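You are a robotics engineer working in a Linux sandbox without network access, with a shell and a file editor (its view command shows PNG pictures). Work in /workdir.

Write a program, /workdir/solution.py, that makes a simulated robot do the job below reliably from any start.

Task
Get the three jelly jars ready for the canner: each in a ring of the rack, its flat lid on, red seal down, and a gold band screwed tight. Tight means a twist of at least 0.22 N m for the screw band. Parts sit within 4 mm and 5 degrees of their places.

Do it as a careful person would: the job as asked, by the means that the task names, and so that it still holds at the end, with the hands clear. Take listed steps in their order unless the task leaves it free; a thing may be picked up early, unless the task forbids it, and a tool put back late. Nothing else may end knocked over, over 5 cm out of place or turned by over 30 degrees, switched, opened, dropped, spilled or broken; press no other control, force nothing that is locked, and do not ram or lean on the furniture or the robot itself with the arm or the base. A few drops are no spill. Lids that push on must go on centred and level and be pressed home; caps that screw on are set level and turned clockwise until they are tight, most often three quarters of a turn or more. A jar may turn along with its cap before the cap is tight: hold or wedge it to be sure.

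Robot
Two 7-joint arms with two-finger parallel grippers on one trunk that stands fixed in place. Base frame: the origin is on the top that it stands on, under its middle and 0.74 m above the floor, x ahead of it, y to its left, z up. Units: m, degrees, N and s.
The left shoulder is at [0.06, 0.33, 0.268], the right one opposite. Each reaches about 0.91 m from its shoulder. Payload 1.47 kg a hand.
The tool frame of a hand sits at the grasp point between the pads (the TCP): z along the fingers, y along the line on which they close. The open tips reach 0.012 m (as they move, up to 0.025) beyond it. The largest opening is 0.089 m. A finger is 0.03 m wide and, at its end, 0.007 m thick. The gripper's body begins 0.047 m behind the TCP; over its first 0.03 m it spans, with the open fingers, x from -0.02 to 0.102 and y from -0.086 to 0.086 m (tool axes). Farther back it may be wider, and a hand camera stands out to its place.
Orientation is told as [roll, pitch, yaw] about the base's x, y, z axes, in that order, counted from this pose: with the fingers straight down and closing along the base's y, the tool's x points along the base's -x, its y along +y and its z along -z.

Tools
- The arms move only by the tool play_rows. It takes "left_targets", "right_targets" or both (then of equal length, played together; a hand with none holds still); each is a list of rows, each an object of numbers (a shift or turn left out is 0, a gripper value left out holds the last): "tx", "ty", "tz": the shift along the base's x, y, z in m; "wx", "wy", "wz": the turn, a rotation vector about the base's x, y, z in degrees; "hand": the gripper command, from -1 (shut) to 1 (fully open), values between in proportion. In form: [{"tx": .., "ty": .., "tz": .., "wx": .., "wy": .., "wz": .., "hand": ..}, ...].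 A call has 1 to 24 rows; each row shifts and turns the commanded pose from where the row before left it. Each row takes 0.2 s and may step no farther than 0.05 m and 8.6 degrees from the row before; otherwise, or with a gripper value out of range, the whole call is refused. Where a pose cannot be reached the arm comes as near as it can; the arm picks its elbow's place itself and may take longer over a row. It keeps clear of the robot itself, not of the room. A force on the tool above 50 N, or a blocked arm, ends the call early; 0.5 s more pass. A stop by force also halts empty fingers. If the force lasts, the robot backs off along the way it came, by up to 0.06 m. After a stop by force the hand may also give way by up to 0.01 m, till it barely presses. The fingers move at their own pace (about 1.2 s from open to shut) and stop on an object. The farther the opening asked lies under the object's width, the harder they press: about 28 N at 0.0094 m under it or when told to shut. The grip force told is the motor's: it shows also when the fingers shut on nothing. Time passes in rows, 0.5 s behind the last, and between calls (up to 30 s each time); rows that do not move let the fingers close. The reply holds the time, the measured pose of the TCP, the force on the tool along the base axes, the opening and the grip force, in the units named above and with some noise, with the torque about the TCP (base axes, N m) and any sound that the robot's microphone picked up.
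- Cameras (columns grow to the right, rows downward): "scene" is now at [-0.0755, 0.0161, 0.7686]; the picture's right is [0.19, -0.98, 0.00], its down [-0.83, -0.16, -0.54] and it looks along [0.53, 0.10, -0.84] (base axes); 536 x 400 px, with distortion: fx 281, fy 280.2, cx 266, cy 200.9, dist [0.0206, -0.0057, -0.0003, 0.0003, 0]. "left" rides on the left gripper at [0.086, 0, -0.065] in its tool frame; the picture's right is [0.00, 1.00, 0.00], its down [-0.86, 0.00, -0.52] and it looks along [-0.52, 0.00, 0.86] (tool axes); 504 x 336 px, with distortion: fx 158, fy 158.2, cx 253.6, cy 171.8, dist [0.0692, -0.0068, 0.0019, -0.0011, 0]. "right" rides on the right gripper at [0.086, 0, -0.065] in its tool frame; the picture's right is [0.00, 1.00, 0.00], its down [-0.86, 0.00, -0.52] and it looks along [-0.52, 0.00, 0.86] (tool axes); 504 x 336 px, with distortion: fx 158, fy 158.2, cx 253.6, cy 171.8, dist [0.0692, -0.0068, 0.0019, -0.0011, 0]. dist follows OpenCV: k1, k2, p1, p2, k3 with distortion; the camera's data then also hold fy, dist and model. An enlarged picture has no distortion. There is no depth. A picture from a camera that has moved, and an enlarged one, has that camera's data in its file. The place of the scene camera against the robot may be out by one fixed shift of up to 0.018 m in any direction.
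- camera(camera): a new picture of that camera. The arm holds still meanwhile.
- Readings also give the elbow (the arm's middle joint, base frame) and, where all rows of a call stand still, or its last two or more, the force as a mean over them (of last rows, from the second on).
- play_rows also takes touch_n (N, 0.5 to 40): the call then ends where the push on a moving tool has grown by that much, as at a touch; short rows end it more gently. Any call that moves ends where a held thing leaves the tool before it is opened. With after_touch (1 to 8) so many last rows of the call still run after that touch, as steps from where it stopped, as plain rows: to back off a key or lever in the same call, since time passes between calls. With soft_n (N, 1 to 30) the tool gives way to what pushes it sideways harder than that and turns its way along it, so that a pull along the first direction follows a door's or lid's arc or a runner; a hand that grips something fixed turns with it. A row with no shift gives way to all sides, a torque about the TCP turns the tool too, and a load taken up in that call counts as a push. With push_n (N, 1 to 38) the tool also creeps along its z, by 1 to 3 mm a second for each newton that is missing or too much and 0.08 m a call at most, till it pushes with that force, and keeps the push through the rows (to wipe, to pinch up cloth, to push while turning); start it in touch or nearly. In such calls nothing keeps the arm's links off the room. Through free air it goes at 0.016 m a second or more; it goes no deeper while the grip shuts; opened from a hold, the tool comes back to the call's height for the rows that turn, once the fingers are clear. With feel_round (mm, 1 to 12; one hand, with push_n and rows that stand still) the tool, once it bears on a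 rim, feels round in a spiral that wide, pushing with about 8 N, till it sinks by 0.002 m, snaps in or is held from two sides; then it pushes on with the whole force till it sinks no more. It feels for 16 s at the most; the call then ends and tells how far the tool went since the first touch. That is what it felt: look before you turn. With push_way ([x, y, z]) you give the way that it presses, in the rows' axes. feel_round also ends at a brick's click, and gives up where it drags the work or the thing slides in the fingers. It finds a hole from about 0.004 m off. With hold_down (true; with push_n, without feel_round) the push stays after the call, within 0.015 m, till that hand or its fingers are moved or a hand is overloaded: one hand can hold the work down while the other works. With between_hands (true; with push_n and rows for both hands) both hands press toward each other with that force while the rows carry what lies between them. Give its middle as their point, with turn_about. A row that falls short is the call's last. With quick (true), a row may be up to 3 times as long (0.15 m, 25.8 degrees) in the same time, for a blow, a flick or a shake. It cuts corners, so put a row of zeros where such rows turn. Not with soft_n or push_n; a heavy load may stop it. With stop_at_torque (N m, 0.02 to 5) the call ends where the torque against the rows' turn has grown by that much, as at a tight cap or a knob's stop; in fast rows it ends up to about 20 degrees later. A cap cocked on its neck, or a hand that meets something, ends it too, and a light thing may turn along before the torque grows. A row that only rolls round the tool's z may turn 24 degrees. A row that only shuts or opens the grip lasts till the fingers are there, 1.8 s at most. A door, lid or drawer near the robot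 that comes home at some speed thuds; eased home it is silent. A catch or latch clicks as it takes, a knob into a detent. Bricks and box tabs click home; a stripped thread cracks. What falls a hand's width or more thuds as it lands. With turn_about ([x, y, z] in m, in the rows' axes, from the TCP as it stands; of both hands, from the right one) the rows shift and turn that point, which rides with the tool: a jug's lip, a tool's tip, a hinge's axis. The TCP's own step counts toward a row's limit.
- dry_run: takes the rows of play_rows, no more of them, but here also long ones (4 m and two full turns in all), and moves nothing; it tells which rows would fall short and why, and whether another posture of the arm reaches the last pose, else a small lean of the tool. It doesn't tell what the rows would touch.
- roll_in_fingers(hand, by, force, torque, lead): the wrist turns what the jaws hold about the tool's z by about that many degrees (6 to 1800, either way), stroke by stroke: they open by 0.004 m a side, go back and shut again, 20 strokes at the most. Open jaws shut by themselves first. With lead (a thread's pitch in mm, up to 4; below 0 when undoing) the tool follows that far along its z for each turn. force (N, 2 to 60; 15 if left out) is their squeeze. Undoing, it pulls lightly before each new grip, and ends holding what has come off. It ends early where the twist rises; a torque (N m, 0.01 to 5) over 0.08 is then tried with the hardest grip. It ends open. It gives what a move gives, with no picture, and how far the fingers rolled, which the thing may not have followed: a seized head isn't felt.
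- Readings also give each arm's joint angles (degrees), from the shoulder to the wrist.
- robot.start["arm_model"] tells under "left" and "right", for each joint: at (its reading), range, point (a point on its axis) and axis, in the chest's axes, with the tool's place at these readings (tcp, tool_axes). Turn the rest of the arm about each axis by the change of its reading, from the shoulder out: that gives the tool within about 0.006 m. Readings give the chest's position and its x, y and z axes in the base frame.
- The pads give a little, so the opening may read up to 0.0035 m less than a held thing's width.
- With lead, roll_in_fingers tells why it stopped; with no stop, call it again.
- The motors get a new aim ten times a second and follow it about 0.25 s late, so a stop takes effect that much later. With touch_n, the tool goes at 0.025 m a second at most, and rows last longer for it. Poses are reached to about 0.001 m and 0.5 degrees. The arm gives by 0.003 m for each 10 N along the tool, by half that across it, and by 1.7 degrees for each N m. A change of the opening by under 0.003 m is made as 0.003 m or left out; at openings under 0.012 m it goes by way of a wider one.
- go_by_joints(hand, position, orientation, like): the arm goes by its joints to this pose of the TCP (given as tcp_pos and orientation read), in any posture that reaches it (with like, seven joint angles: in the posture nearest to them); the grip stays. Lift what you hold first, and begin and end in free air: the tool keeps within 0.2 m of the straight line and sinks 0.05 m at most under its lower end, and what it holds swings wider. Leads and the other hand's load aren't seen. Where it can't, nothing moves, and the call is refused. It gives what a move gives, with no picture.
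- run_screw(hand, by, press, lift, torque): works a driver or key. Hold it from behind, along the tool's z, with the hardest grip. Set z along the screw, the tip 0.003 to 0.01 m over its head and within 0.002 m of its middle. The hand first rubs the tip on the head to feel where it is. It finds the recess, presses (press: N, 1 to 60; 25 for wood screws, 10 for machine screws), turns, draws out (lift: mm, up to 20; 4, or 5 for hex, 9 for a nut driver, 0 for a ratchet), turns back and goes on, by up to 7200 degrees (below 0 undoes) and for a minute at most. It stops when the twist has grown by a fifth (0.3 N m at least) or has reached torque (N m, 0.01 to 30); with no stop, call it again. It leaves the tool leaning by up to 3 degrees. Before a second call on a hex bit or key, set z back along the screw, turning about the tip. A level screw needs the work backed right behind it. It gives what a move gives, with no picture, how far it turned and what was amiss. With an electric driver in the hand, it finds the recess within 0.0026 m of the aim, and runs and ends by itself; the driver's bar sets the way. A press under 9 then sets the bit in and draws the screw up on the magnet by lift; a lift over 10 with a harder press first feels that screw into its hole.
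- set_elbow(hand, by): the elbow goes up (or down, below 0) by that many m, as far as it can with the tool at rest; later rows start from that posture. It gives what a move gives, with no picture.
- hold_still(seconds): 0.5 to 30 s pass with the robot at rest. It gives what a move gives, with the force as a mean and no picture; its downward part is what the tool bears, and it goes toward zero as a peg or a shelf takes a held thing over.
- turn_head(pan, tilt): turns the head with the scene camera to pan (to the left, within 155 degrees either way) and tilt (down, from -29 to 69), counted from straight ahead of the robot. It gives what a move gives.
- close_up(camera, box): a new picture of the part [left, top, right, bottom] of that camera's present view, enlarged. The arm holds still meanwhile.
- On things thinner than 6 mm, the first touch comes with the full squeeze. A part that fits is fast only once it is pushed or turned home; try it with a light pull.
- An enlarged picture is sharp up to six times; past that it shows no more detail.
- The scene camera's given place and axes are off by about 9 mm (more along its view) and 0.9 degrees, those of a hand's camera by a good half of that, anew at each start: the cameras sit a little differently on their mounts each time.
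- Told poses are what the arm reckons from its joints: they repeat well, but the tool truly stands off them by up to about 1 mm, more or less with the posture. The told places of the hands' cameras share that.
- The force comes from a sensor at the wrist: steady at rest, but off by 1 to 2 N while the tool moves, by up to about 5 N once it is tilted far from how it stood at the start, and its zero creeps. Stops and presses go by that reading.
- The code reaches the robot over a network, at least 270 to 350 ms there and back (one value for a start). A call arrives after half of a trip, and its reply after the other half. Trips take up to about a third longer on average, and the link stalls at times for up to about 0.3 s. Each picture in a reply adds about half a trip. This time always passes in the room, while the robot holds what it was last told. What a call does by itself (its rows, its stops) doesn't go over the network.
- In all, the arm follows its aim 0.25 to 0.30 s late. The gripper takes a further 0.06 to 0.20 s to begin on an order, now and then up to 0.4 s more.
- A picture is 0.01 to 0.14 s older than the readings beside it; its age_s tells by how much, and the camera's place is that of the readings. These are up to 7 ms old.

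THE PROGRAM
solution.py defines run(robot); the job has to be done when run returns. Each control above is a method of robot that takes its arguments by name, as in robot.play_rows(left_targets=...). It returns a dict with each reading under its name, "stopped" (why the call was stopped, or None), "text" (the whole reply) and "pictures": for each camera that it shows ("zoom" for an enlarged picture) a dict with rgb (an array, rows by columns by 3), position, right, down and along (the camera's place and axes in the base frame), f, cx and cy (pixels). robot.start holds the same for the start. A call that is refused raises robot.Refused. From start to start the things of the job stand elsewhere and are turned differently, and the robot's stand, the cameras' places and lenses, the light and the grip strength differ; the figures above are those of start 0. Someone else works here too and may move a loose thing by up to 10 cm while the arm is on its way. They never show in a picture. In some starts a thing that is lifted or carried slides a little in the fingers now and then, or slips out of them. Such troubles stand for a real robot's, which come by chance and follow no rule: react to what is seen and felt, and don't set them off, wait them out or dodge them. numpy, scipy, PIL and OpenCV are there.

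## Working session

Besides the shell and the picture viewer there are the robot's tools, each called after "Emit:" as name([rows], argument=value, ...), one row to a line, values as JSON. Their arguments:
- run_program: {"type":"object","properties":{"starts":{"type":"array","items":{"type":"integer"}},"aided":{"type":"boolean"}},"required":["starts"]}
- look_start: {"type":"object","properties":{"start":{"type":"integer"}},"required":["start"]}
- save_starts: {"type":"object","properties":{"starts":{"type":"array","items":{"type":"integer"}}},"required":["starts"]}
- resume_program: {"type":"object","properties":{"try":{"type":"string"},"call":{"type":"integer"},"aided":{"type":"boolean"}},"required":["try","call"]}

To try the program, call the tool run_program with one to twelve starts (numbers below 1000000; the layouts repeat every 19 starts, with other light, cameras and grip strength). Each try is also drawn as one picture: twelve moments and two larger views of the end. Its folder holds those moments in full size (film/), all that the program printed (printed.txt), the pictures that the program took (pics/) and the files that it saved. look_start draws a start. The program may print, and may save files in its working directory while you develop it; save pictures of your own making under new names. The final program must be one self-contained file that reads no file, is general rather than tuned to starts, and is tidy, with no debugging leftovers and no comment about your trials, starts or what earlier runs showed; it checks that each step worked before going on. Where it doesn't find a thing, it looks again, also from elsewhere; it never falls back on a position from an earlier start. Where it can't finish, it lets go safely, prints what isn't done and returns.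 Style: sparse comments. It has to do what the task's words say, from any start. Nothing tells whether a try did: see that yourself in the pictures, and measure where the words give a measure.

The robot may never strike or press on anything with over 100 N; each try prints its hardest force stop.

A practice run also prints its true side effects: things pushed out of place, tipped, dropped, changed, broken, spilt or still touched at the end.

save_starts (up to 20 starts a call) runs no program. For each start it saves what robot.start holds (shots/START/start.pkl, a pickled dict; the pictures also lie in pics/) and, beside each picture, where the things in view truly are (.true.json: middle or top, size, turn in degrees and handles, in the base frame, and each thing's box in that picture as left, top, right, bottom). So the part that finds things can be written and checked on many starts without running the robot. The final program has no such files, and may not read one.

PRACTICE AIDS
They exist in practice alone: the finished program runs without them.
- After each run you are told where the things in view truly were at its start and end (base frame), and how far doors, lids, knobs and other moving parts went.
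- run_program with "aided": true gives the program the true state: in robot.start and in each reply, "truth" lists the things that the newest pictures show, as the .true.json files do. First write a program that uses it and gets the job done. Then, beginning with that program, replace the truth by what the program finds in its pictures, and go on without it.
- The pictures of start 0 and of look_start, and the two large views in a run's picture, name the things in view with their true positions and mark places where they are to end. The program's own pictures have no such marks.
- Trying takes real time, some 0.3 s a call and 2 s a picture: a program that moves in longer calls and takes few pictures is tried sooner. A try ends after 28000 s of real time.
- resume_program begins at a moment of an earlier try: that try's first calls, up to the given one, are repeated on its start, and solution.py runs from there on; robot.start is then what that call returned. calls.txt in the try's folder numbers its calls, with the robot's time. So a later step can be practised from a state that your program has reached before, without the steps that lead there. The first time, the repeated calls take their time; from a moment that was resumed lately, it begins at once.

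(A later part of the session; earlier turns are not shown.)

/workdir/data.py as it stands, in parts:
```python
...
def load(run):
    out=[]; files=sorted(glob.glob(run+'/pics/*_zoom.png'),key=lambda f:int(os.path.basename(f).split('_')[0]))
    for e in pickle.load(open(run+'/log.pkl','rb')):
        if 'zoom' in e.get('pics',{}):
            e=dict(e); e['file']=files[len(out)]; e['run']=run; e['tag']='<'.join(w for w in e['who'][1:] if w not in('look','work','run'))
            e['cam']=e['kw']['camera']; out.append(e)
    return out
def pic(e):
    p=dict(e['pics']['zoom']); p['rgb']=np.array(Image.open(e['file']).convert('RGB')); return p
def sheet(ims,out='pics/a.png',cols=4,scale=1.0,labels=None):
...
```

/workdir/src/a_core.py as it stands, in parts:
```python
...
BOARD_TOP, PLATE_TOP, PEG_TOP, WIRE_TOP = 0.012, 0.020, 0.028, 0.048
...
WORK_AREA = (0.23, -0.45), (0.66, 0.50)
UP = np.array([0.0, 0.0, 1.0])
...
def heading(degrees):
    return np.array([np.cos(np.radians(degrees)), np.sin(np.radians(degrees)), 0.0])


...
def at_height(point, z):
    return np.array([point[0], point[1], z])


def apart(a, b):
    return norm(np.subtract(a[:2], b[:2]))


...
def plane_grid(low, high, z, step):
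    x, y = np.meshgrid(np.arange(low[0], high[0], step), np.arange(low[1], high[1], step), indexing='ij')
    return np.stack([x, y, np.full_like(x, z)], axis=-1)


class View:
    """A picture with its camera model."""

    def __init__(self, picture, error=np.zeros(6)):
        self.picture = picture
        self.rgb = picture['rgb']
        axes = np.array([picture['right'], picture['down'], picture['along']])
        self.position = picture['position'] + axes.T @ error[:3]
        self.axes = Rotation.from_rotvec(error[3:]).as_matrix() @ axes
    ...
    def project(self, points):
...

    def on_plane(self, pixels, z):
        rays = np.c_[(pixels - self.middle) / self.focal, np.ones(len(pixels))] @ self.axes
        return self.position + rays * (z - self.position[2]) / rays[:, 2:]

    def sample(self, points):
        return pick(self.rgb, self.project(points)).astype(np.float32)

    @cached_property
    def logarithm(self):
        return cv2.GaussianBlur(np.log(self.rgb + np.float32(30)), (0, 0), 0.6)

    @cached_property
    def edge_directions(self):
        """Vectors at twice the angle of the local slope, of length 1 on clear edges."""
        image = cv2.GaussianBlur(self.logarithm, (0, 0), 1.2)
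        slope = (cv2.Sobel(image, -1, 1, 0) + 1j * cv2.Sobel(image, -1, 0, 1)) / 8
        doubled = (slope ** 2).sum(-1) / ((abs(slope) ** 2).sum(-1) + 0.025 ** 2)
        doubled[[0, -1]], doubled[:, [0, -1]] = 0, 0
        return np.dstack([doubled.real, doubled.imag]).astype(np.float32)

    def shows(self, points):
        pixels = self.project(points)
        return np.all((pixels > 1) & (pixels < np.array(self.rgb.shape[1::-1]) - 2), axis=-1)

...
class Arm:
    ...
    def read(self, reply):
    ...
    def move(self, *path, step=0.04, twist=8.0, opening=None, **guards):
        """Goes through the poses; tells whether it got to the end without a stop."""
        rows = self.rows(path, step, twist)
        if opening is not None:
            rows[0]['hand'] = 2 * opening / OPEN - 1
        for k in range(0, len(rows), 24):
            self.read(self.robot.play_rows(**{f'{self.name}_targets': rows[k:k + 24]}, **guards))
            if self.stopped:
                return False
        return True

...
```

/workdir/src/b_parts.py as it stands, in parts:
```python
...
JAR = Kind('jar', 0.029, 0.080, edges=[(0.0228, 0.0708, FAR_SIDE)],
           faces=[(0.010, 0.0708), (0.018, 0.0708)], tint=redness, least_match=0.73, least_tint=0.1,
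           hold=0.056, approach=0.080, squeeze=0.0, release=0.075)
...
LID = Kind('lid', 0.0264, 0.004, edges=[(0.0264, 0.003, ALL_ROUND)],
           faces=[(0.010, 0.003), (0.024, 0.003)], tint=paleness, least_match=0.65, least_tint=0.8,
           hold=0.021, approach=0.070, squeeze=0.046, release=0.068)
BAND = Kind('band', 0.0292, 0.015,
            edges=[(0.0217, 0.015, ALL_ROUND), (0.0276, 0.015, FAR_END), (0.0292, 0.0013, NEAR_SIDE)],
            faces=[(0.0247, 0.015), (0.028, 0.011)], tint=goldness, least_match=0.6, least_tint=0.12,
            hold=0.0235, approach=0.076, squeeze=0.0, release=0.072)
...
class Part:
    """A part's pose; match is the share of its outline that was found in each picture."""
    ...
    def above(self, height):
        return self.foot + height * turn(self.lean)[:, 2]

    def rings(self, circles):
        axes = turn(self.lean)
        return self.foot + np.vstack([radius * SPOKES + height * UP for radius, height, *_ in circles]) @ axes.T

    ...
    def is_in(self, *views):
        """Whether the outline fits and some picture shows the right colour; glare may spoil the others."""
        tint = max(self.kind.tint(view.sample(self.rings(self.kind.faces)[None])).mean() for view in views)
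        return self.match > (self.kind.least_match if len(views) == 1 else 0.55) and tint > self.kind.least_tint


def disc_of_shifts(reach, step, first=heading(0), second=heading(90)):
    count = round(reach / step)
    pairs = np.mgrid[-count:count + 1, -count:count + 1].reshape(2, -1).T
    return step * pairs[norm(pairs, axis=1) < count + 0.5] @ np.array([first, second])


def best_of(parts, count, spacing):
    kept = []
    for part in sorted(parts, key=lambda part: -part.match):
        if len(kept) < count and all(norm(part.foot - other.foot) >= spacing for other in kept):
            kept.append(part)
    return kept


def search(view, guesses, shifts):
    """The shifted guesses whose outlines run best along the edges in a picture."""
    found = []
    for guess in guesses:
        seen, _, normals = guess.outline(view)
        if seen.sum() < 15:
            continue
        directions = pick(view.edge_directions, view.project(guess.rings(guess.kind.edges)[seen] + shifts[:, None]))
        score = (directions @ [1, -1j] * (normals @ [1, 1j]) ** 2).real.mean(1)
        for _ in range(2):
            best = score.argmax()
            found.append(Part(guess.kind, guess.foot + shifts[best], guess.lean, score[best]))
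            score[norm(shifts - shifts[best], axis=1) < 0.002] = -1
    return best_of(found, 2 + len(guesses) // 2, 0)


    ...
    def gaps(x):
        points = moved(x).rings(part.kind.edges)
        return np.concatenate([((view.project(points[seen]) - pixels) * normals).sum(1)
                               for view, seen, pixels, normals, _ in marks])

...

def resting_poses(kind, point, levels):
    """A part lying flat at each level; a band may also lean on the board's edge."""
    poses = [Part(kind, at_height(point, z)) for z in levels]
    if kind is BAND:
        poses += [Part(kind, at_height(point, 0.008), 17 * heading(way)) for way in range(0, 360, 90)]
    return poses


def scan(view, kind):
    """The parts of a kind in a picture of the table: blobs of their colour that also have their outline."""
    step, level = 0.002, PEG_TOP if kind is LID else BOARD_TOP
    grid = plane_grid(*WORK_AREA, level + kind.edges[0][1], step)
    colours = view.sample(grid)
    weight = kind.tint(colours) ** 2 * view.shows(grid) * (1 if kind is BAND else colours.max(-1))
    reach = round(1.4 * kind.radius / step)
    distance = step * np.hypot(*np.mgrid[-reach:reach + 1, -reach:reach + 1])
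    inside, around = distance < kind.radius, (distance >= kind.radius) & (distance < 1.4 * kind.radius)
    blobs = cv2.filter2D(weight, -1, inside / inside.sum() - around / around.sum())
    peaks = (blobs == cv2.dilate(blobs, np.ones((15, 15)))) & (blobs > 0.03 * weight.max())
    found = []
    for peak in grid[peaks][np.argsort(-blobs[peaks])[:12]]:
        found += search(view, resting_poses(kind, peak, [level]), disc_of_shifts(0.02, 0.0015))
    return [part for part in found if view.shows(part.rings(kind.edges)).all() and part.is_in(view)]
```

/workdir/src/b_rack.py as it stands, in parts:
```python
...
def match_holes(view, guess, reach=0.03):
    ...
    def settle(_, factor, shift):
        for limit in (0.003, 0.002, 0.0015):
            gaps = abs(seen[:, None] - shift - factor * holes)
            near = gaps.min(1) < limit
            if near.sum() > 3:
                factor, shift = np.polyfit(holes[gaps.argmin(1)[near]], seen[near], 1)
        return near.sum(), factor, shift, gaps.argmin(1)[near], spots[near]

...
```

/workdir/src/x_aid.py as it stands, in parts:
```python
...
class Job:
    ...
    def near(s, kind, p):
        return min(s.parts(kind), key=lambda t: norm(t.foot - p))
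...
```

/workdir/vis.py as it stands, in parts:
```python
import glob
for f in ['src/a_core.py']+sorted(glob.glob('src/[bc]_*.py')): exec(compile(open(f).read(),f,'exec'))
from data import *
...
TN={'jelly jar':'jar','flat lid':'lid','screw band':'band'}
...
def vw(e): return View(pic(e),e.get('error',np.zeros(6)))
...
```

Emit:
run_program(starts=[4,10,16], aided=true)

```text
start 4: the program ran to its end; ended at 737 s after 407 calls; force stops 0; side effects: none; picture: runs/028_start4/film.png
truly, at the start (base frame, m): jelly jar middle [0.47, -0.255, 0.052], turned 9.0 degrees; flat lid middle [0.485, 0.175, 0.03], turned 90.0 degrees; jelly jar middle [0.38, -0.111, 0.052], turned -5.0 degrees; flat lid middle [0.485, 0.243, 0.03], turned 90.0 degrees; jelly jar middle [0.532, -0.121, 0.052], turned -108.0 degrees; flat lid middle [0.485, 0.311, 0.03], turned 90.0 degrees; screw band middle [0.569, 0.039, 0.02], turned -77.0 degrees; screw band middle [0.341, 0.267, 0.02], turned 46.0 degrees; screw band middle [0.342, 0.383, 0.014], turned 35.0 degrees; leaflet middle [0.162, 0.034, 0.133], turned 90.0 degrees; canning rack middle [0.4, 0.025, 0.03], turned 90.0 degrees; parts board middle [0.43, 0.025, 0.014], turned 90.0 degrees
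truly, at the end (base frame, m): jelly jar middle [0.427, -0.02, 0.06], turned -71.0 degrees; flat lid middle [0.427, -0.021, 0.1], turned -40.0 degrees; jelly jar middle [0.428, 0.072, 0.06], turned -4.0 degrees; flat lid middle [0.587, 0.276, 0.011], turned 93.0 degrees; jelly jar middle [0.349, 0.026, 0.06], turned -107.0 degrees; flat lid middle [0.349, 0.026, 0.1], turned 39.0 degrees; screw band middle [0.569, 0.039, 0.02], turned -77.0 degrees; screw band middle [0.341, 0.267, 0.02], turned 46.0 degrees; screw band middle [0.342, 0.383, 0.014], turned 35.0 degrees; canning rack middle [0.4, 0.025, 0.03], turned 90.0 degrees; parts board middle [0.43, 0.025, 0.014], turned 90.0 degrees; leaflet middle [0.162, 0.034, 0.133], turned 90.0 degrees
drop lid [0.571 0.119] -> ([0.572, 0.12, 0.014], 0) call 124
Setback: x.
drop lid [0.586 0.277] -> ([0.587, 0.276, 0.011], 25) call 176
Setback: x.
Setback: no loose lid can be found.
Setback: no loose lid can be found.
Setback: no loose lid can be found.
Setback: no loose lid can be found.
Setback: a lid is no longer where it was seen.
Setback: no loose lid can be found.
GIVE UP

start 10: the program ran to its end; ended at 668 s after 375 calls; force stops 0; side effects: none; picture: runs/028_start10/film.png
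truly, at the start (base frame, m): jelly jar middle [0.341, -0.125, 0.052], turned 142.0 degrees; flat lid middle [0.485, 0.175, 0.03], turned 90.0 degrees; jelly jar middle [0.366, -0.271, 0.052], turned -99.0 degrees; flat lid middle [0.485, 0.243, 0.03], turned 90.0 degrees; jelly jar middle [0.51, -0.137, 0.052], turned -144.0 degrees; flat lid middle [0.485, 0.311, 0.03], turned 90.0 degrees; screw band middle [0.347, 0.176, 0.02], turned 30.0 degrees; screw band middle [0.441, 0.386, 0.008], turned -86.0 degrees; screw band middle [0.35, 0.323, 0.02], turned -94.0 degrees; canning rack middle [0.4, 0.025, 0.03], turned 90.0 degrees; leaflet middle [0.168, 0.013, 0.133], turned 90.0 degrees; parts board middle [0.43, 0.025, 0.014], turned 90.0 degrees
truly, at the end (base frame, m): jelly jar middle [0.348, 0.025, 0.06], turned -144.0 degrees; flat lid middle [0.596, 0.172, 0.009], turned 92.0 degrees; jelly jar middle [0.427, -0.021, 0.06], turned -96.0 degrees; flat lid middle [0.427, -0.022, 0.1], turned -40.0 degrees; jelly jar middle [0.425, 0.071, 0.06], turned -144.0 degrees; flat lid middle [0.553, 0.391, 0.002], turned 91.0 degrees; screw band middle [0.347, 0.176, 0.02], turned 30.0 degrees; screw band middle [0.441, 0.386, 0.008], turned -86.0 degrees; screw band middle [0.35, 0.323, 0.02], turned -94.0 degrees; parts board middle [0.43, 0.025, 0.014], turned 90.0 degrees; canning rack middle [0.4, 0.025, 0.03], turned 90.0 degrees
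Setback: a jar is no longer where it was seen.
Setback: the right arm was stopped: stopped in row 5 (right hand): the held thing left the tool; the commanded pose is now the measured one.
Setback: the right arm was stopped: stopped in row 5 (right hand): the held thing left the tool; the commanded pose is now the measured one.
drop lid [0.58  0.172] -> ([0.596, 0.172, 0.009], 19) call 174
Setback: x.
drop lid [0.553 0.391] -> ([0.553, 0.391, 0.002], 0) call 226
Setback: x.
Setback: no loose lid can be found.
Setback: the fingers met something beside a lid.
Setback: the fingers met something beside a lid.
Setback: no loose lid can be found.
Setback: the fingers met something beside a lid.
GIVE UP

start 16: the program ran to its end; ended at 529 s after 289 calls; force stops 0; side effects: none; picture: runs/028_start16/film.png
truly, at the start (base frame, m): jelly jar middle [0.432, -0.249, 0.052], turned -25.0 degrees; flat lid middle [0.485, 0.175, 0.03], turned 90.0 degrees; jelly jar middle [0.284, -0.267, 0.052], turned 148.0 degrees; flat lid middle [0.485, 0.243, 0.03], turned 90.0 degrees; jelly jar middle [0.476, -0.137, 0.052], turned -157.0 degrees; flat lid middle [0.485, 0.311, 0.03], turned 90.0 degrees; screw band middle [0.579, 0.095, 0.02], turned -125.0 degrees; screw band middle [0.342, 0.301, 0.02], turned 63.0 degrees; screw band middle [0.451, 0.407, 0.008], turned -35.0 degrees; canning rack middle [0.4, 0.025, 0.03], turned 90.0 degrees; leaflet middle [0.165, 0.014, 0.133], turned 90.0 degrees; parts board middle [0.43, 0.025, 0.014], turned 90.0 degrees
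truly, at the end (base frame, m): jelly jar middle [0.348, 0.025, 0.06], turned -25.0 degrees; flat lid middle [0.592, 0.176, 0.009], turned 90.0 degrees; jelly jar middle [0.426, -0.023, 0.06], turned 83.0 degrees; flat lid middle [0.427, -0.023, 0.1], turned -36.0 degrees; jelly jar middle [0.428, 0.071, 0.06], turned -158.0 degrees; flat lid middle [0.53, 0.361, 0.011], turned 90.0 degrees; screw band middle [0.579, 0.095, 0.02], turned -126.0 degrees; screw band middle [0.342, 0.301, 0.02], turned 63.0 degrees; screw band middle [0.451, 0.407, 0.008], turned -35.0 degrees; leaflet middle [0.165, 0.014, 0.133], turned 90.0 degrees; canning rack middle [0.4, 0.025, 0.03], turned 90.0 degrees; parts board middle [0.43, 0.025, 0.014], turned 90.0 degrees; yellow t-shirt middle [-0.074, -0.136, 0.035], its own corners (two of the hem, then the upper outer ends) [[-0.098, -0.076, 0.001], [-0.051, -0.127, 0.001], [-0.085, -0.242, 0.001], [-0.113, -0.161, 0.001]], the middle of its top edge [-0.095, -0.152, 0.077], 17% lying open
088, in check
    top = self.inspect(arm, seat)
  File "solution.py", line 1291, in _w
    r = f(*a, **k)
  File "solution.py", line 823, in inspect
    self.rack = match_holes(above, self.rack, reach=0.012)[0]
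                ~~~~~~~~~~~^^^^^^^^^^^^^^^^^^^^^^^^^^^^^^^
  File "solution.py", line 547, in match_holes
    count, factor, shift, numbers, matched = max((settle(*vote) for vote in votes), key=lambda fit: fit[0])
                                             ~~~^^^^^^^^^^^^^^^^^^^^^^^^^^^^^^^^^^^^^^^^^^^^^^^^^^^^^^^^^^^
  File "solution.py", line 547, in <genexpr>
    count, factor, shift, numbers, matched = max((settle(*vote) for vote in votes), key=lambda fit: fit[0])
                                                  ~~~~~~^^^^^^^
  File "solution.py", line 542, in settle
    factor, shift = np.polyfit(holes[gaps.argmin(1)[near]], seen[near], 1)
                    ~~~~~~~~~~^^^^^^^^^^^^^^^^^^^^^^^^^^^^^^^^^^^^^^^^^^^^
    c, resids, rank, s = lstsq(lhs, rhs, rcond)
                         ~~~~~^^^^^^^^^^^^^^^^^
    x, resids, rank, s = _umath_linalg.lstsq(a, b, rcond,
                         ~~~~~~~~~~~~~~~~~~~^^^^^^^^^^^^^
                                             signature=signature)
                                             ^^^^^^^^^^^^^^^^^^^^
    raise LinAlgError("SVD did not converge in Linear Least Squares")
numpy.linalg.LinAlgError: SVD did not converge in Linear Least Squares
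mpy/linalg/_linalg.py", line 2564, in lstsq
    x, resids, rank, s = _umath_linalg.lstsq(a, b, rcond,
                         ~~~~~~~~~~~~~~~~~~~^^^^^^^^^^^^^
                                             signature=signature)
                                             ^^^^^^^^^^^^^^^^^^^^
    raise LinAlgError("SVD did not converge in Linear Least Squares")
numpy.linalg.LinAlgError: SVD did not converge in Linear Least Squares
```

```bash
cd /workdir; r=runs/028_start10; grep -n "next_pair lid" $r/trace.txt | cut -c1-120 | tail -6; n=$(grep -n "fetch TROUBLE the fingers" $r/trace.txt | head -1 | cut -d: -f1); sed -n "$((n-9)),$((n))p" $r/trace.txt | sed 's/ q\[[^]]*\]//; s/play_rows //; s/, /,/g' | cut -c1-190; python3 - <<'E'
from vis import *
ims=[];lab=[]
D=[e for e in load('runs/028_start10') if 'views_from_head' in e['tag'] and e['n']>226][1:2]
D+=[e for e in load('runs/028_start10') if 'fetch' in e['tag'] and e['n']>230][:2]
D+=[e for e in load('runs/028_start16')][-1:]
for e in D: ims.append(pic(e)['rgb']); lab.append(f"{e['run'][9:]} {e['n']}")
sheet(ims,cols=4,scale=1.0,labels=lab)
E
```

```text
468:   # next_pair lid -> [seat1 <lid [485.5, 311.5, 28.0] lean[0.0, 0.0] m0.98>]
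562:   # next_pair lid -> [seat1 None]
601:   # next_pair lid -> [seat1 <lid [592.0, 162.0, 28.0] lean[0.0, 0.0] m0.66>]
662:   # next_pair lid -> [seat1 <lid [596.5, 166.5, 28.0] lean[0.0, 0.0] m0.65>]
748:   # next_pair lid -> [seat0 None]
787:   # next_pair lid -> [seat1 <lid [596.5, 166.5, 28.0] lean[0.0, 0.0] m0.66>]
282 move<reach<fetch<serve {} t499.4 l [0.5931,0.1713,0.0451] [0.1,0.2,180.0] F[-0.4,0.2,-0.2] T[-0.02,-0.06,0.02] w0.07 g0.1  
        lid [0.596,0.172,0.009] y92.0 t19
283 close_up look<fetch<serve<step 
   # locate -> <lid [590.3,173.2,2.3] lean[-0.8,3.4] m0.57>
   # pose_for left -> <pose [590.4,173.2,25.3] yaw180 lean[0.0,0.0]>
284 move<reach<fetch<serve {} t501.5 l [0.5911,0.1732,0.0451] [0.1,-0.3,179.9] F[0.0,0.2,0.1] T[-0.02,-0.01,0.03] w0.07 g0.0  
        lid [0.596,0.172,0.009] y92.0 t19
285 move<fetch<serve<step {'touch_n': 4} t503.3 l [0.5896,0.1733,0.031] [0.0,0.1,180.0] F[-0.9,0.3,1.2] T[0.01,0.02,0.06] w0.07 g0.2 stopped in row 3 (left hand): the force on the tool chang
        lid [0.596,0.172,0.009] y92.0 t19
   # fetch TROUBLE the fingers met something beside a lid
```

View /workdir/pics/a.png

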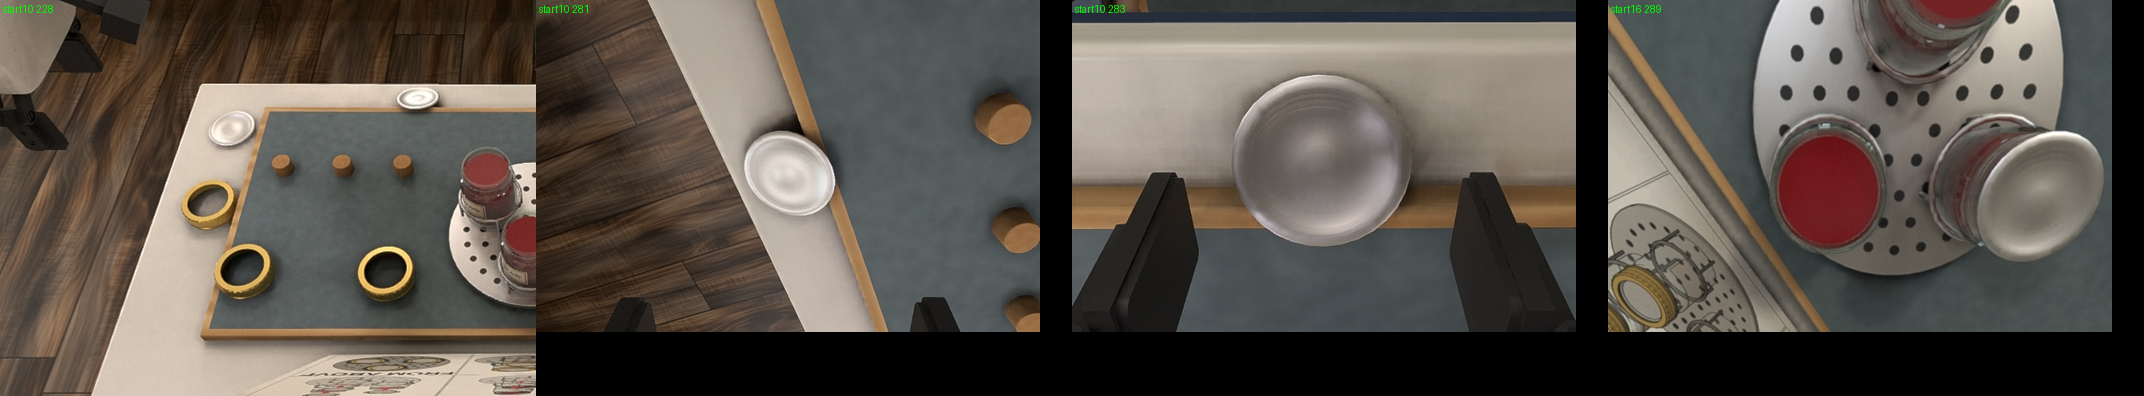

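```bash
cd /workdir; cp -r src src_bak2; python3 - <<'E'
s=open('src/b_rack.py').read()
s=s.replace("""            if near.sum() > 3:
                factor""","""            if len(set(gaps.argmin(1)[near])) > 3:
                factor""")
open('src/b_rack.py','w').write(s)
s=open('src/a_core.py').read()
i=s.index("    @cached_property\n    def logarithm"); j=s.index("    def shows(")
s=s[:i]+'''    @cached_property
    def logarithm(self):
        return cv2.GaussianBlur(np.log(self.rgb + np.float32(30)), (0, 0), 0.6)

    @cached_property
    def edges(self):
        return edge_directions(self.logarithm, blur=1.2)

'''+s[j:]
s=s.replace("class View:",'''def edge_directions(image, blur):
    """Vectors at twice the angle of the local slope, of length 1 on clear edges."""
    image = cv2.GaussianBlur(image, (0, 0), blur)
    slope = (cv2.Sobel(image, -1, 1, 0) + 1j * cv2.Sobel(image, -1, 0, 1)) / 8
    doubled = (slope ** 2).sum(-1) / ((abs(slope) ** 2).sum(-1) + 0.025 ** 2)
    doubled[[0, -1]], doubled[:, [0, -1]] = 0, 0
    return np.dstack([doubled.real, doubled.imag]).astype(np.float32)


class View:''')
open('src/a_core.py','w').write(s)
s=open('src/b_parts.py').read()
s=s.replace("view.edge_directions","view.edges")
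old=s[s.index("def scan("):]
open('old_scan.py','w').write(old.replace('def scan','def old_scan'))
s=s[:s.index("def resting_poses(")]+'''def resting_poses(kind, point, levels):
    """A part standing at each level; a lid or band may also lean on the board's edge."""
    poses = [Part(kind, at_height(point, z)) for z in levels]
    if kind is not JAR:
        poses += [Part(kind, at_height(point, 0.008), 19 * heading(way)) for way in range(0, 360, 90)]
    return poses


def scan(view, kind):
    """The parts of a kind in a picture of the table: rings of their size that also have their outline and colour."""
    step, level = 0.002, PEG_TOP if kind is LID else BOARD_TOP
    radius, height, _ = kind.edges[0]
    grid = plane_grid(*WORK_AREA, level + height, step)
    colours = view.sample(grid)
    edges = edge_directions(np.log(colours + 30), blur=0.8) * view.shows(grid)[..., None]
    offsets = step * np.tensordot([1j, 1], np.mgrid[-20:21, -20:21], 1)
    ring = np.exp(2j * np.angle(offsets) - ((abs(offsets) - radius) / 0.003) ** 2)
    votes = cv2.filter2D(edges[..., 0], -1, ring.real) + cv2.filter2D(edges[..., 1], -1, ring.imag)
    votes *= cv2.blur(kind.tint(colours), (27, 27)) > kind.least_tint / 3
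    peaks = (votes == cv2.dilate(votes, np.ones((15, 15)))) & (votes > 0.15 * abs(ring).sum())
    found = []
    for peak in grid[peaks][np.argsort(-votes[peaks])[:12]]:
        sight = (peak - view.position) / (peak - view.position)[2]
        guesses = [Part(kind, guess.foot + at_height(sight * (guess.foot[2] - level), 0), guess.lean)
                   for guess in resting_poses(kind, peak, [level])]
        found += search(view, guesses, disc_of_shifts(0.012, 0.0015))
    return [part for part in found if view.shows(part.rings(kind.edges)).all() and part.is_in(view)]
'''
open('src/b_parts.py','w').write(s)
E
cat > t.py <<'E'
import vis
from vis import *
from multiprocessing import Pool
exec(open('old_scan.py').read(),vis.__dict__)
def do(run):
    out=[]; D=[e for e in load(run) if e['tag'].startswith(('views_from_head<survey','views_from_hands'))]
    H=[e for e in D if 'hands' in e['tag']][:8]
    D=[e for e in D if 'head' in e['tag']]; D=D[:3]+D[-3:]+(D[9:12] if len(D)>15 else [])+H
    for e in D:
        v=vw(e)
        T=[t for t in e['truth'] if t['name'] in TN]
        for k in (JAR,LID,BAND):
            for name,f in (('old',vis.old_scan),('new',scan)):
                P=best_of(f(v,k),9,0.03)
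                TT=[t for t in T if TN[t['name']]==k.name]
                def px(t): return v.project(np.array(t['centre'])+(k.edges[0][1]-k.height/2)*UP)
                def d(p,t): return apart(v.on_plane(px(t)[None],p.above(k.edges[0][1])[2])[0],p.above(k.edges[0][1]))
                for t in TT:
                    if t['centre'][2]<0.056 and t['tilt']<30 and v.shows(Part(k,np.array(t['centre'])-k.height/2*UP).rings([(k.radius+.003,k.edges[0][1])])).all():
                        m=[p.match for p in P if d(p,t)<0.012]
                        out.append((name,k.name,e['cam']=='scene','hit' if m else 'miss',run,e['n'],t['centre'],t['tilt'],max(m,default=0)))
                for p in P:
                    if all(d(p,t)>=0.012 for t in TT): out.append((name,k.name,e['cam']=='scene','false',run,e['n'],p.foot.round(3),0,p.match))
    return out
with Pool(2) as P: R=sum(P.map(do,sorted(glob.glob('runs/02[2-8]_*'))),[])
from collections import Counter
for k,c in sorted(Counter(r[:4] for r in R).items()): print(k,c)
pickle.dump(R,open('/tmp/R.pkl','wb'))
E
time python3 t.py
```

```text
('new', 'band', False, 'hit') 41
('new', 'band', True, 'false') 2
('new', 'band', True, 'hit') 274
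('new', 'band', True, 'miss') 1
('new', 'jar', False, 'false') 1
('new', 'jar', True, 'false') 6
('new', 'jar', True, 'hit') 165
('new', 'lid', False, 'false') 4
('new', 'lid', False, 'hit') 21
('new', 'lid', True, 'false') 15
('new', 'lid', True, 'hit') 315
('new', 'lid', True, 'miss') 4
('old', 'band', False, 'false') 2
('old', 'band', False, 'hit') 41
('old', 'band', True, 'hit') 270
('old', 'band', True, 'miss') 5
('old', 'jar', False, 'false') 1
('old', 'jar', True, 'false') 2
('old', 'jar', True, 'hit') 165
('old', 'lid', False, 'hit') 20
('old', 'lid', False, 'miss') 1
('old', 'lid', True, 'hit') 315
('old', 'lid', True, 'miss') 4
real	1m49.767s
user	3m31.755s
sys	0m1.716s
```

```bash
cd /workdir && ls && wc -l src/*.py && cat build.sh
```

```text
body.py
build.sh
cal0.pkl
cal0.py
cams.pkl
data.py
events.py
keep.py
kin.py
lids.py
mlib.py
mont.py
old_scan.py
pics
plan.py
rackmove.py
resume.py
runs
shots
show.py
solution.py
src
src_bak1
src_bak2
start0
t.py
t1.py
t2.py
tr.sh
vis.py
  317 src/a_core.py
  179 src/b_parts.py
  114 src/b_rack.py
   42 src/b_toppled.py
  585 src/d_job.py
   24 src/t_cap.py
   11 src/t_trem.py
  217 src/x_aid.py
    1 src/y_res.py
    1 src/y_stop.py
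   97 src/z_dbg.py
   41 src/z_drop.py
    8 src/z_stop.py
   27 src/z_undo.py
 1664 total
#!/bin/bash
cd /workdir/src; out=/workdir/solution.py; : > $out
for f in "$@"; do cat $f >> $out; printf '\n\n' >> $out; done
python3 - <<'P'
s=open('/workdir/solution.py').read().rstrip()+'\n'; open('/workdir/solution.py','w').write(s); compile(s,'s','exec')
P
```

```bash
cd /workdir && cat src/a_core.py
```

```text
"""Get three jelly jars ready for the canner: into the rack, flat lids on, bands screwed tight."""
from contextlib import suppress
from dataclasses import dataclass, field, replace
from functools import cached_property
from itertools import chain, islice, product

import cv2
import numpy as np
from numpy.linalg import norm
from scipy.optimize import least_squares
from scipy.spatial import cKDTree
from scipy.spatial.transform import Rotation

# Dimensions in m. Heights count from the top that the robot stands on.
BOARD_TOP, PLATE_TOP, PEG_TOP, WIRE_TOP = 0.012, 0.020, 0.028, 0.048
PLATE_RADIUS, SEAT_OFFSET, WIRE_RADIUS = 0.091, 0.053, 0.0321
JAR_TOP = PLATE_TOP + 0.080
OPEN = 0.0888
WORK_AREA = (0.23, -0.45), (0.66, 0.50)

UP = np.array([0.0, 0.0, 1.0])
FINGERS_DOWN = np.diag([-1.0, 1.0, -1.0])


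class Trouble(Exception):
    """A step did not work out."""


def turn(vector):
    return Rotation.from_rotvec(vector, degrees=True).as_matrix()


def heading(degrees):
    return np.array([np.cos(np.radians(degrees)), np.sin(np.radians(degrees)), 0.0])


def bearing(vector):
    return np.degrees(np.arctan2(vector[1], vector[0]))


def wrap(angle, period=360):
    return (angle + period / 2) % period - period / 2


def at_height(point, z):
    return np.array([point[0], point[1], z])


def apart(a, b):
    return norm(np.subtract(a[:2], b[:2]))


def lean_to(axis):
    """The rotation vector that tips the vertical onto an axis."""
    normal = np.cross(UP, axis)
    return normal * np.degrees(np.arctan2(norm(normal), axis[2])) / max(norm(normal), 1e-12)


def tip_reach(opening):
    return np.interp(opening, [0.045, 0.058, 0.070, OPEN], [0.0233, 0.0212, 0.0184, 0.012])


@dataclass
class Pose:
    """A pose of the tool. The yaw is not wrapped, so it also tells how far the wrist is wound."""
    p: np.ndarray
    yaw: float
    lean: np.ndarray = field(default_factory=lambda: np.zeros(3))

    @property
    def axes(self):
        return turn(self.lean) @ turn(self.yaw * UP) @ FINGERS_DOWN

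    def shifted(self, shift):
        return Pose(self.p + shift, self.yaw, self.lean)

    def raised_to(self, z):
        return Pose(at_height(self.p, max(z, self.p[2])), self.yaw, self.lean)

    def turned(self, angle, about):
        spin = turn(angle * UP)
        return Pose(about + spin @ (self.p - about), self.yaw + angle, spin @ self.lean)

    def towards(self, other, share):
        return Pose(*(a + (b - a) * share for a, b in
                      ((self.p, other.p), (self.yaw, other.yaw), (self.lean, other.lean))))


def pick(image, pixels):
    pixels = pixels.astype(np.float32)
    return cv2.remap(image, pixels[..., 0], pixels[..., 1], cv2.INTER_LINEAR, borderMode=cv2.BORDER_REPLICATE)


def plane_grid(low, high, z, step):
    x, y = np.meshgrid(np.arange(low[0], high[0], step), np.arange(low[1], high[1], step), indexing='ij')
    return np.stack([x, y, np.full_like(x, z)], axis=-1)


def edge_directions(image, blur):
    """Vectors at twice the angle of the local slope, of length 1 on clear edges."""
    image = cv2.GaussianBlur(image, (0, 0), blur)
    slope = (cv2.Sobel(image, -1, 1, 0) + 1j * cv2.Sobel(image, -1, 0, 1)) / 8
    doubled = (slope ** 2).sum(-1) / ((abs(slope) ** 2).sum(-1) + 0.025 ** 2)
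    doubled[[0, -1]], doubled[:, [0, -1]] = 0, 0
    return np.dstack([doubled.real, doubled.imag]).astype(np.float32)


class View:
    """A picture with its camera model."""

    def __init__(self, picture, error=np.zeros(6)):
        self.picture = picture
        self.rgb = picture['rgb']
        axes = np.array([picture['right'], picture['down'], picture['along']])
        self.position = picture['position'] + axes.T @ error[:3]
        self.axes = Rotation.from_rotvec(error[3:]).as_matrix() @ axes
        self.focal = np.array([picture['f'], picture.get('fy', picture['f'])])
        self.middle = np.array([picture['cx'], picture['cy']])

    def project(self, points):
        local = (points - self.position) @ self.axes.T
        flat = local[..., :2] / np.maximum(local[..., 2:], 1e-3)
        if 'dist' in self.picture:
            k1, k2 = self.picture['dist'][:2]
            square = np.minimum((flat ** 2).sum(-1, keepdims=True), 4)
            flat = flat * (1 + k1 * square + k2 * square ** 2)
        return flat * self.focal + self.middle

    def on_plane(self, pixels, z):
        rays = np.c_[(pixels - self.middle) / self.focal, np.ones(len(pixels))] @ self.axes
        return self.position + rays * (z - self.position[2]) / rays[:, 2:]

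    def sample(self, points):
        return pick(self.rgb, self.project(points)).astype(np.float32)

    @cached_property
    def logarithm(self):
        return cv2.GaussianBlur(np.log(self.rgb + np.float32(30)), (0, 0), 0.6)

    @cached_property
    def edges(self):
        return edge_directions(self.logarithm, blur=1.2)

    def shows(self, points):
        pixels = self.project(points)
        return np.all((pixels > 1) & (pixels < np.array(self.rgb.shape[1::-1]) - 2), axis=-1)

    def box_round(self, centre, radius):
        cone = np.array([np.cos(t) * self.axes[0] + np.sin(t) * self.axes[1] for t in np.arange(0, 6.3, 0.4)])
        sight = (centre - self.position) / norm(centre - self.position)
        cone -= np.outer(cone @ sight, sight)
        pixels = self.project(centre + radius * cone / norm(cone, axis=1, keepdims=True))
        size = np.array(self.rgb.shape[1::-1])
        low = np.clip(pixels.min(0), 0, size - 20)
        return [int(v) for v in (*low, *np.clip(pixels.max(0), low + 20, size))]


class Arm:
    """One arm with its gripper and its camera."""

    def __init__(self, robot, name):
        self.robot, self.name = robot, name
        self.side = 1 if name == 'left' else -1
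        self.yaw_range = sorted((25 * self.side, 285 * self.side))
        self.model = {key: np.array(value) for key, value in robot.start['arm_model'][name].items()}
        self.chest = np.array(robot.start['chest position'])
        self.read(robot.start)
        self.wide = robot.start['pictures'][name]
        view, axes = View(self.wide), self.pose.axes
        self.camera_place = axes.T @ (view.position - self.pose.p)
        self.camera_axes = view.axes @ axes
        self.camera_error = np.zeros(6)
        self.carrying = None

    def read(self, reply):
        def get(key):
            return np.array(reply[f'{self.name}_{key}'])
        axes = Rotation.from_euler('xyz', get('orientation'), degrees=True).as_matrix()
        lean = lean_to(axes[:, 2])
        yaw = bearing((turn(-lean) @ axes)[:, 0])
        wound = self.side * (get('joint angles')[[4, 6]].sum() + 155)
        self.pose = Pose(get('tcp_pos'), wound + wrap(yaw - wound), lean)
        self.force, self.torque = get('force'), get('wrist_torque')
        self.width = float(get('grip_width'))
        self.pinching = get('gripper_force') > 8 and self.width > 0.03
        self.stopped = reply['stopped']

    def rows(self, path, step, twist):
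        rows, last = [], self.pose
        for goal in path:
            first = last
            angle = abs(goal.yaw - first.yaw) + norm(goal.lean - first.lean)
            count = max(1, int(np.ceil(max(norm(goal.p - first.p) / step, angle / twist))))
            for k in range(1, count + 1):
                pose = first.towards(goal, k / count)
                spin = Rotation.from_matrix(pose.axes @ last.axes.T).as_rotvec(degrees=True)
                rows.append(dict(zip(('tx', 'ty', 'tz', 'wx', 'wy', 'wz'), map(float, np.r_[pose.p - last.p, spin]))))
                last = pose
            rows.append({'tx': 0.0})
        return rows + [{'tx': 0.0}]

    def move(self, *path, step=0.04, twist=8.0, opening=None, **guards):
        """Goes through the poses; tells whether it got to the end without a stop."""
        rows = self.rows(path, step, twist)
        if opening is not None:
            rows[0]['hand'] = 2 * opening / OPEN - 1
        for k in range(0, len(rows), 24):
            self.read(self.robot.play_rows(**{f'{self.name}_targets': rows[k:k + 24]}, **guards))
            if self.stopped:
                return False
        return True

    def reach(self, *path, within=0.001, **options):
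        """Goes through free air and settles at the last pose."""
        goal = path[-1]
        for _ in range(3):
            if not self.move(*path, **options):
                raise Trouble(f'the {self.name} arm was stopped: {self.stopped}')
            miss = norm(goal.p - self.pose.p)
            skew = abs(goal.yaw - self.pose.yaw) / 3 + norm(goal.lean - self.pose.lean)
            if miss < within and skew < 600 * within:
                return
            path = [goal]
        if miss > max(within, 0.003) or skew > 3:
            raise Trouble(f'the {self.name} arm cannot reach {goal.p.round(3)}')

    def travel(self, goal, over, **options):
        """Goes up to a height, across and down."""
        path = [self.pose.raised_to(over), goal.raised_to(over), goal]
        self.reach(*path[int(self.pose.p[2] >= over):2 + int(goal.p[2] < over)], **options)

    def tool_at(self, angles):
        place, axes = np.zeros(3), np.eye(3)
        spins = turn(self.model['axis'] * (angles - self.model['at'])[:, None])
        for point, spin in zip(self.model['point'], spins):
            place, axes = place + axes @ (point - spin @ point), axes @ spin
        return self.chest + place + axes @ self.model['tcp'], axes @ self.model['tool_axes'].T

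    def posture(self, pose):
        """Joint angles with the elbow up and the shoulder's bulge turned away from the leaflet, or None."""
        wrist = pose.p - 0.25 * pose.axes[:, 2] - self.chest - self.model['point'][0]
        shoulder = max(45, 12 - self.side * bearing(wrist))

        def miss(angles):
            place, axes = self.tool_at(angles)
            skew = Rotation.from_matrix(axes @ pose.axes.T).as_rotvec()
            return np.r_[100 * (place - pose.p), 20 * skew, 0.01 * (angles[0] - shoulder)]

        low, high = self.model['range'].T + [[3], [-3]]
        high[1], low[3], low[5] = 46, 70, 5
        roll = 1.5 * norm(pose.lean) * (abs(pose.yaw) > 180)
        first = [shoulder, 0, -10, 130, roll, 55, self.side * pose.yaw - 145 - roll]
        fit = least_squares(miss, np.clip(first, low + 1, high - 1), bounds=(low, high), x_scale=30, max_nfev=60)
        return fit.x if norm(fit.fun[:6]) < 0.05 else None

    def can_take(self, pose):
        way_in = pose.shifted(-0.06 * pose.axes[:, 2]).raised_to(0.19)
        return self.posture(pose) is not None and self.posture(way_in) is not None

    def swing(self, goal, over=0.19):
        """Takes the empty hand to a pose by the joints, above a height, which also undoes any drift of the elbow."""
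        posture = self.posture(goal.raised_to(over))
        if posture is None:
            raise Trouble(f'the {self.name} arm cannot reach {goal.p.round(3)}')
        if self.pose.p[2] < over - 0.005:
            self.reach(self.pose.raised_to(over), within=0.005)
        angles = Rotation.from_matrix(goal.axes @ FINGERS_DOWN).as_euler('xyz', degrees=True)
        try:
            self.read(self.robot.go_by_joints(hand=self.name, position=goal.raised_to(over).p.tolist(),
                                              orientation=angles.tolist(), like=posture.tolist()))
        except self.robot.Refused:
            self.travel(goal.raised_to(over), over, within=0.005)
        if self.stopped:
            raise Trouble(f'the {self.name} arm was stopped: {self.stopped}')

    def close_in(self, pose, opening):
        """Brings the open fingers round something, along the tool's own axis."""
        self.swing(pose.shifted(-0.06 * pose.axes[:, 2]))
        self.reach(pose.shifted(-0.055 * pose.axes[:, 2]), step=0.02, opening=opening)
        if not self.move(pose, step=0.01, touch_n=4) and norm(self.pose.p - pose.p) > 0.003:
            raise Trouble(f'the {self.name} fingers met something on their way in')

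    def grip(self, opening):
        self.read(self.robot.play_rows(**{f'{self.name}_targets': [{'hand': 2 * opening / OPEN - 1}]}))

    def holds(self, kind):
        return self.pinching and -0.003 < self.width - 2 * kind.radius < 0.002

    def take(self, kind):
        self.grip(kind.squeeze)
        if not self.holds(kind):
            raise Trouble(f'the fingers missed a {kind.name}')
        self.carrying = kind

    def back_off(self):
        """Lets go and draws back along the tool. Fingers that shut on nothing may be inside a jar: they stay shut."""
        if self.width > 0.03 and (self.pinching or self.width < 0.066):
            self.grip(0.074 if self.width < 0.066 else OPEN)
        self.carrying = None
        way = -self.pose.axes[:, 2]
        if self.pose.p[2] < 0.15:
            self.move(self.pose.shifted(way * (0.06 if way[2] < 0.9 else 0.16 - self.pose.p[2])), step=0.02)
        if self.width <= 0.03:
            self.grip(0.074)

    def look(self, centre, radius):
        """An enlarged picture of what lies round a point."""
        axes = self.pose.axes
        right, down, along = self.camera_axes @ axes.T
        now = dict(self.wide, position=self.pose.p + axes @ self.camera_place, right=right, down=down, along=along)
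        box = View(now, self.camera_error).box_round(centre, radius)
        return View(self.robot.close_up(camera=self.name, box=box)['pictures']['zoom'], self.camera_error)

    def camera_over(self, point, z, yaw):
        """The upright pose at a height that puts the camera over a point."""
        offset = Pose(np.zeros(3), yaw).axes @ self.camera_place
        return Pose(at_height(point - offset, z), yaw)
```

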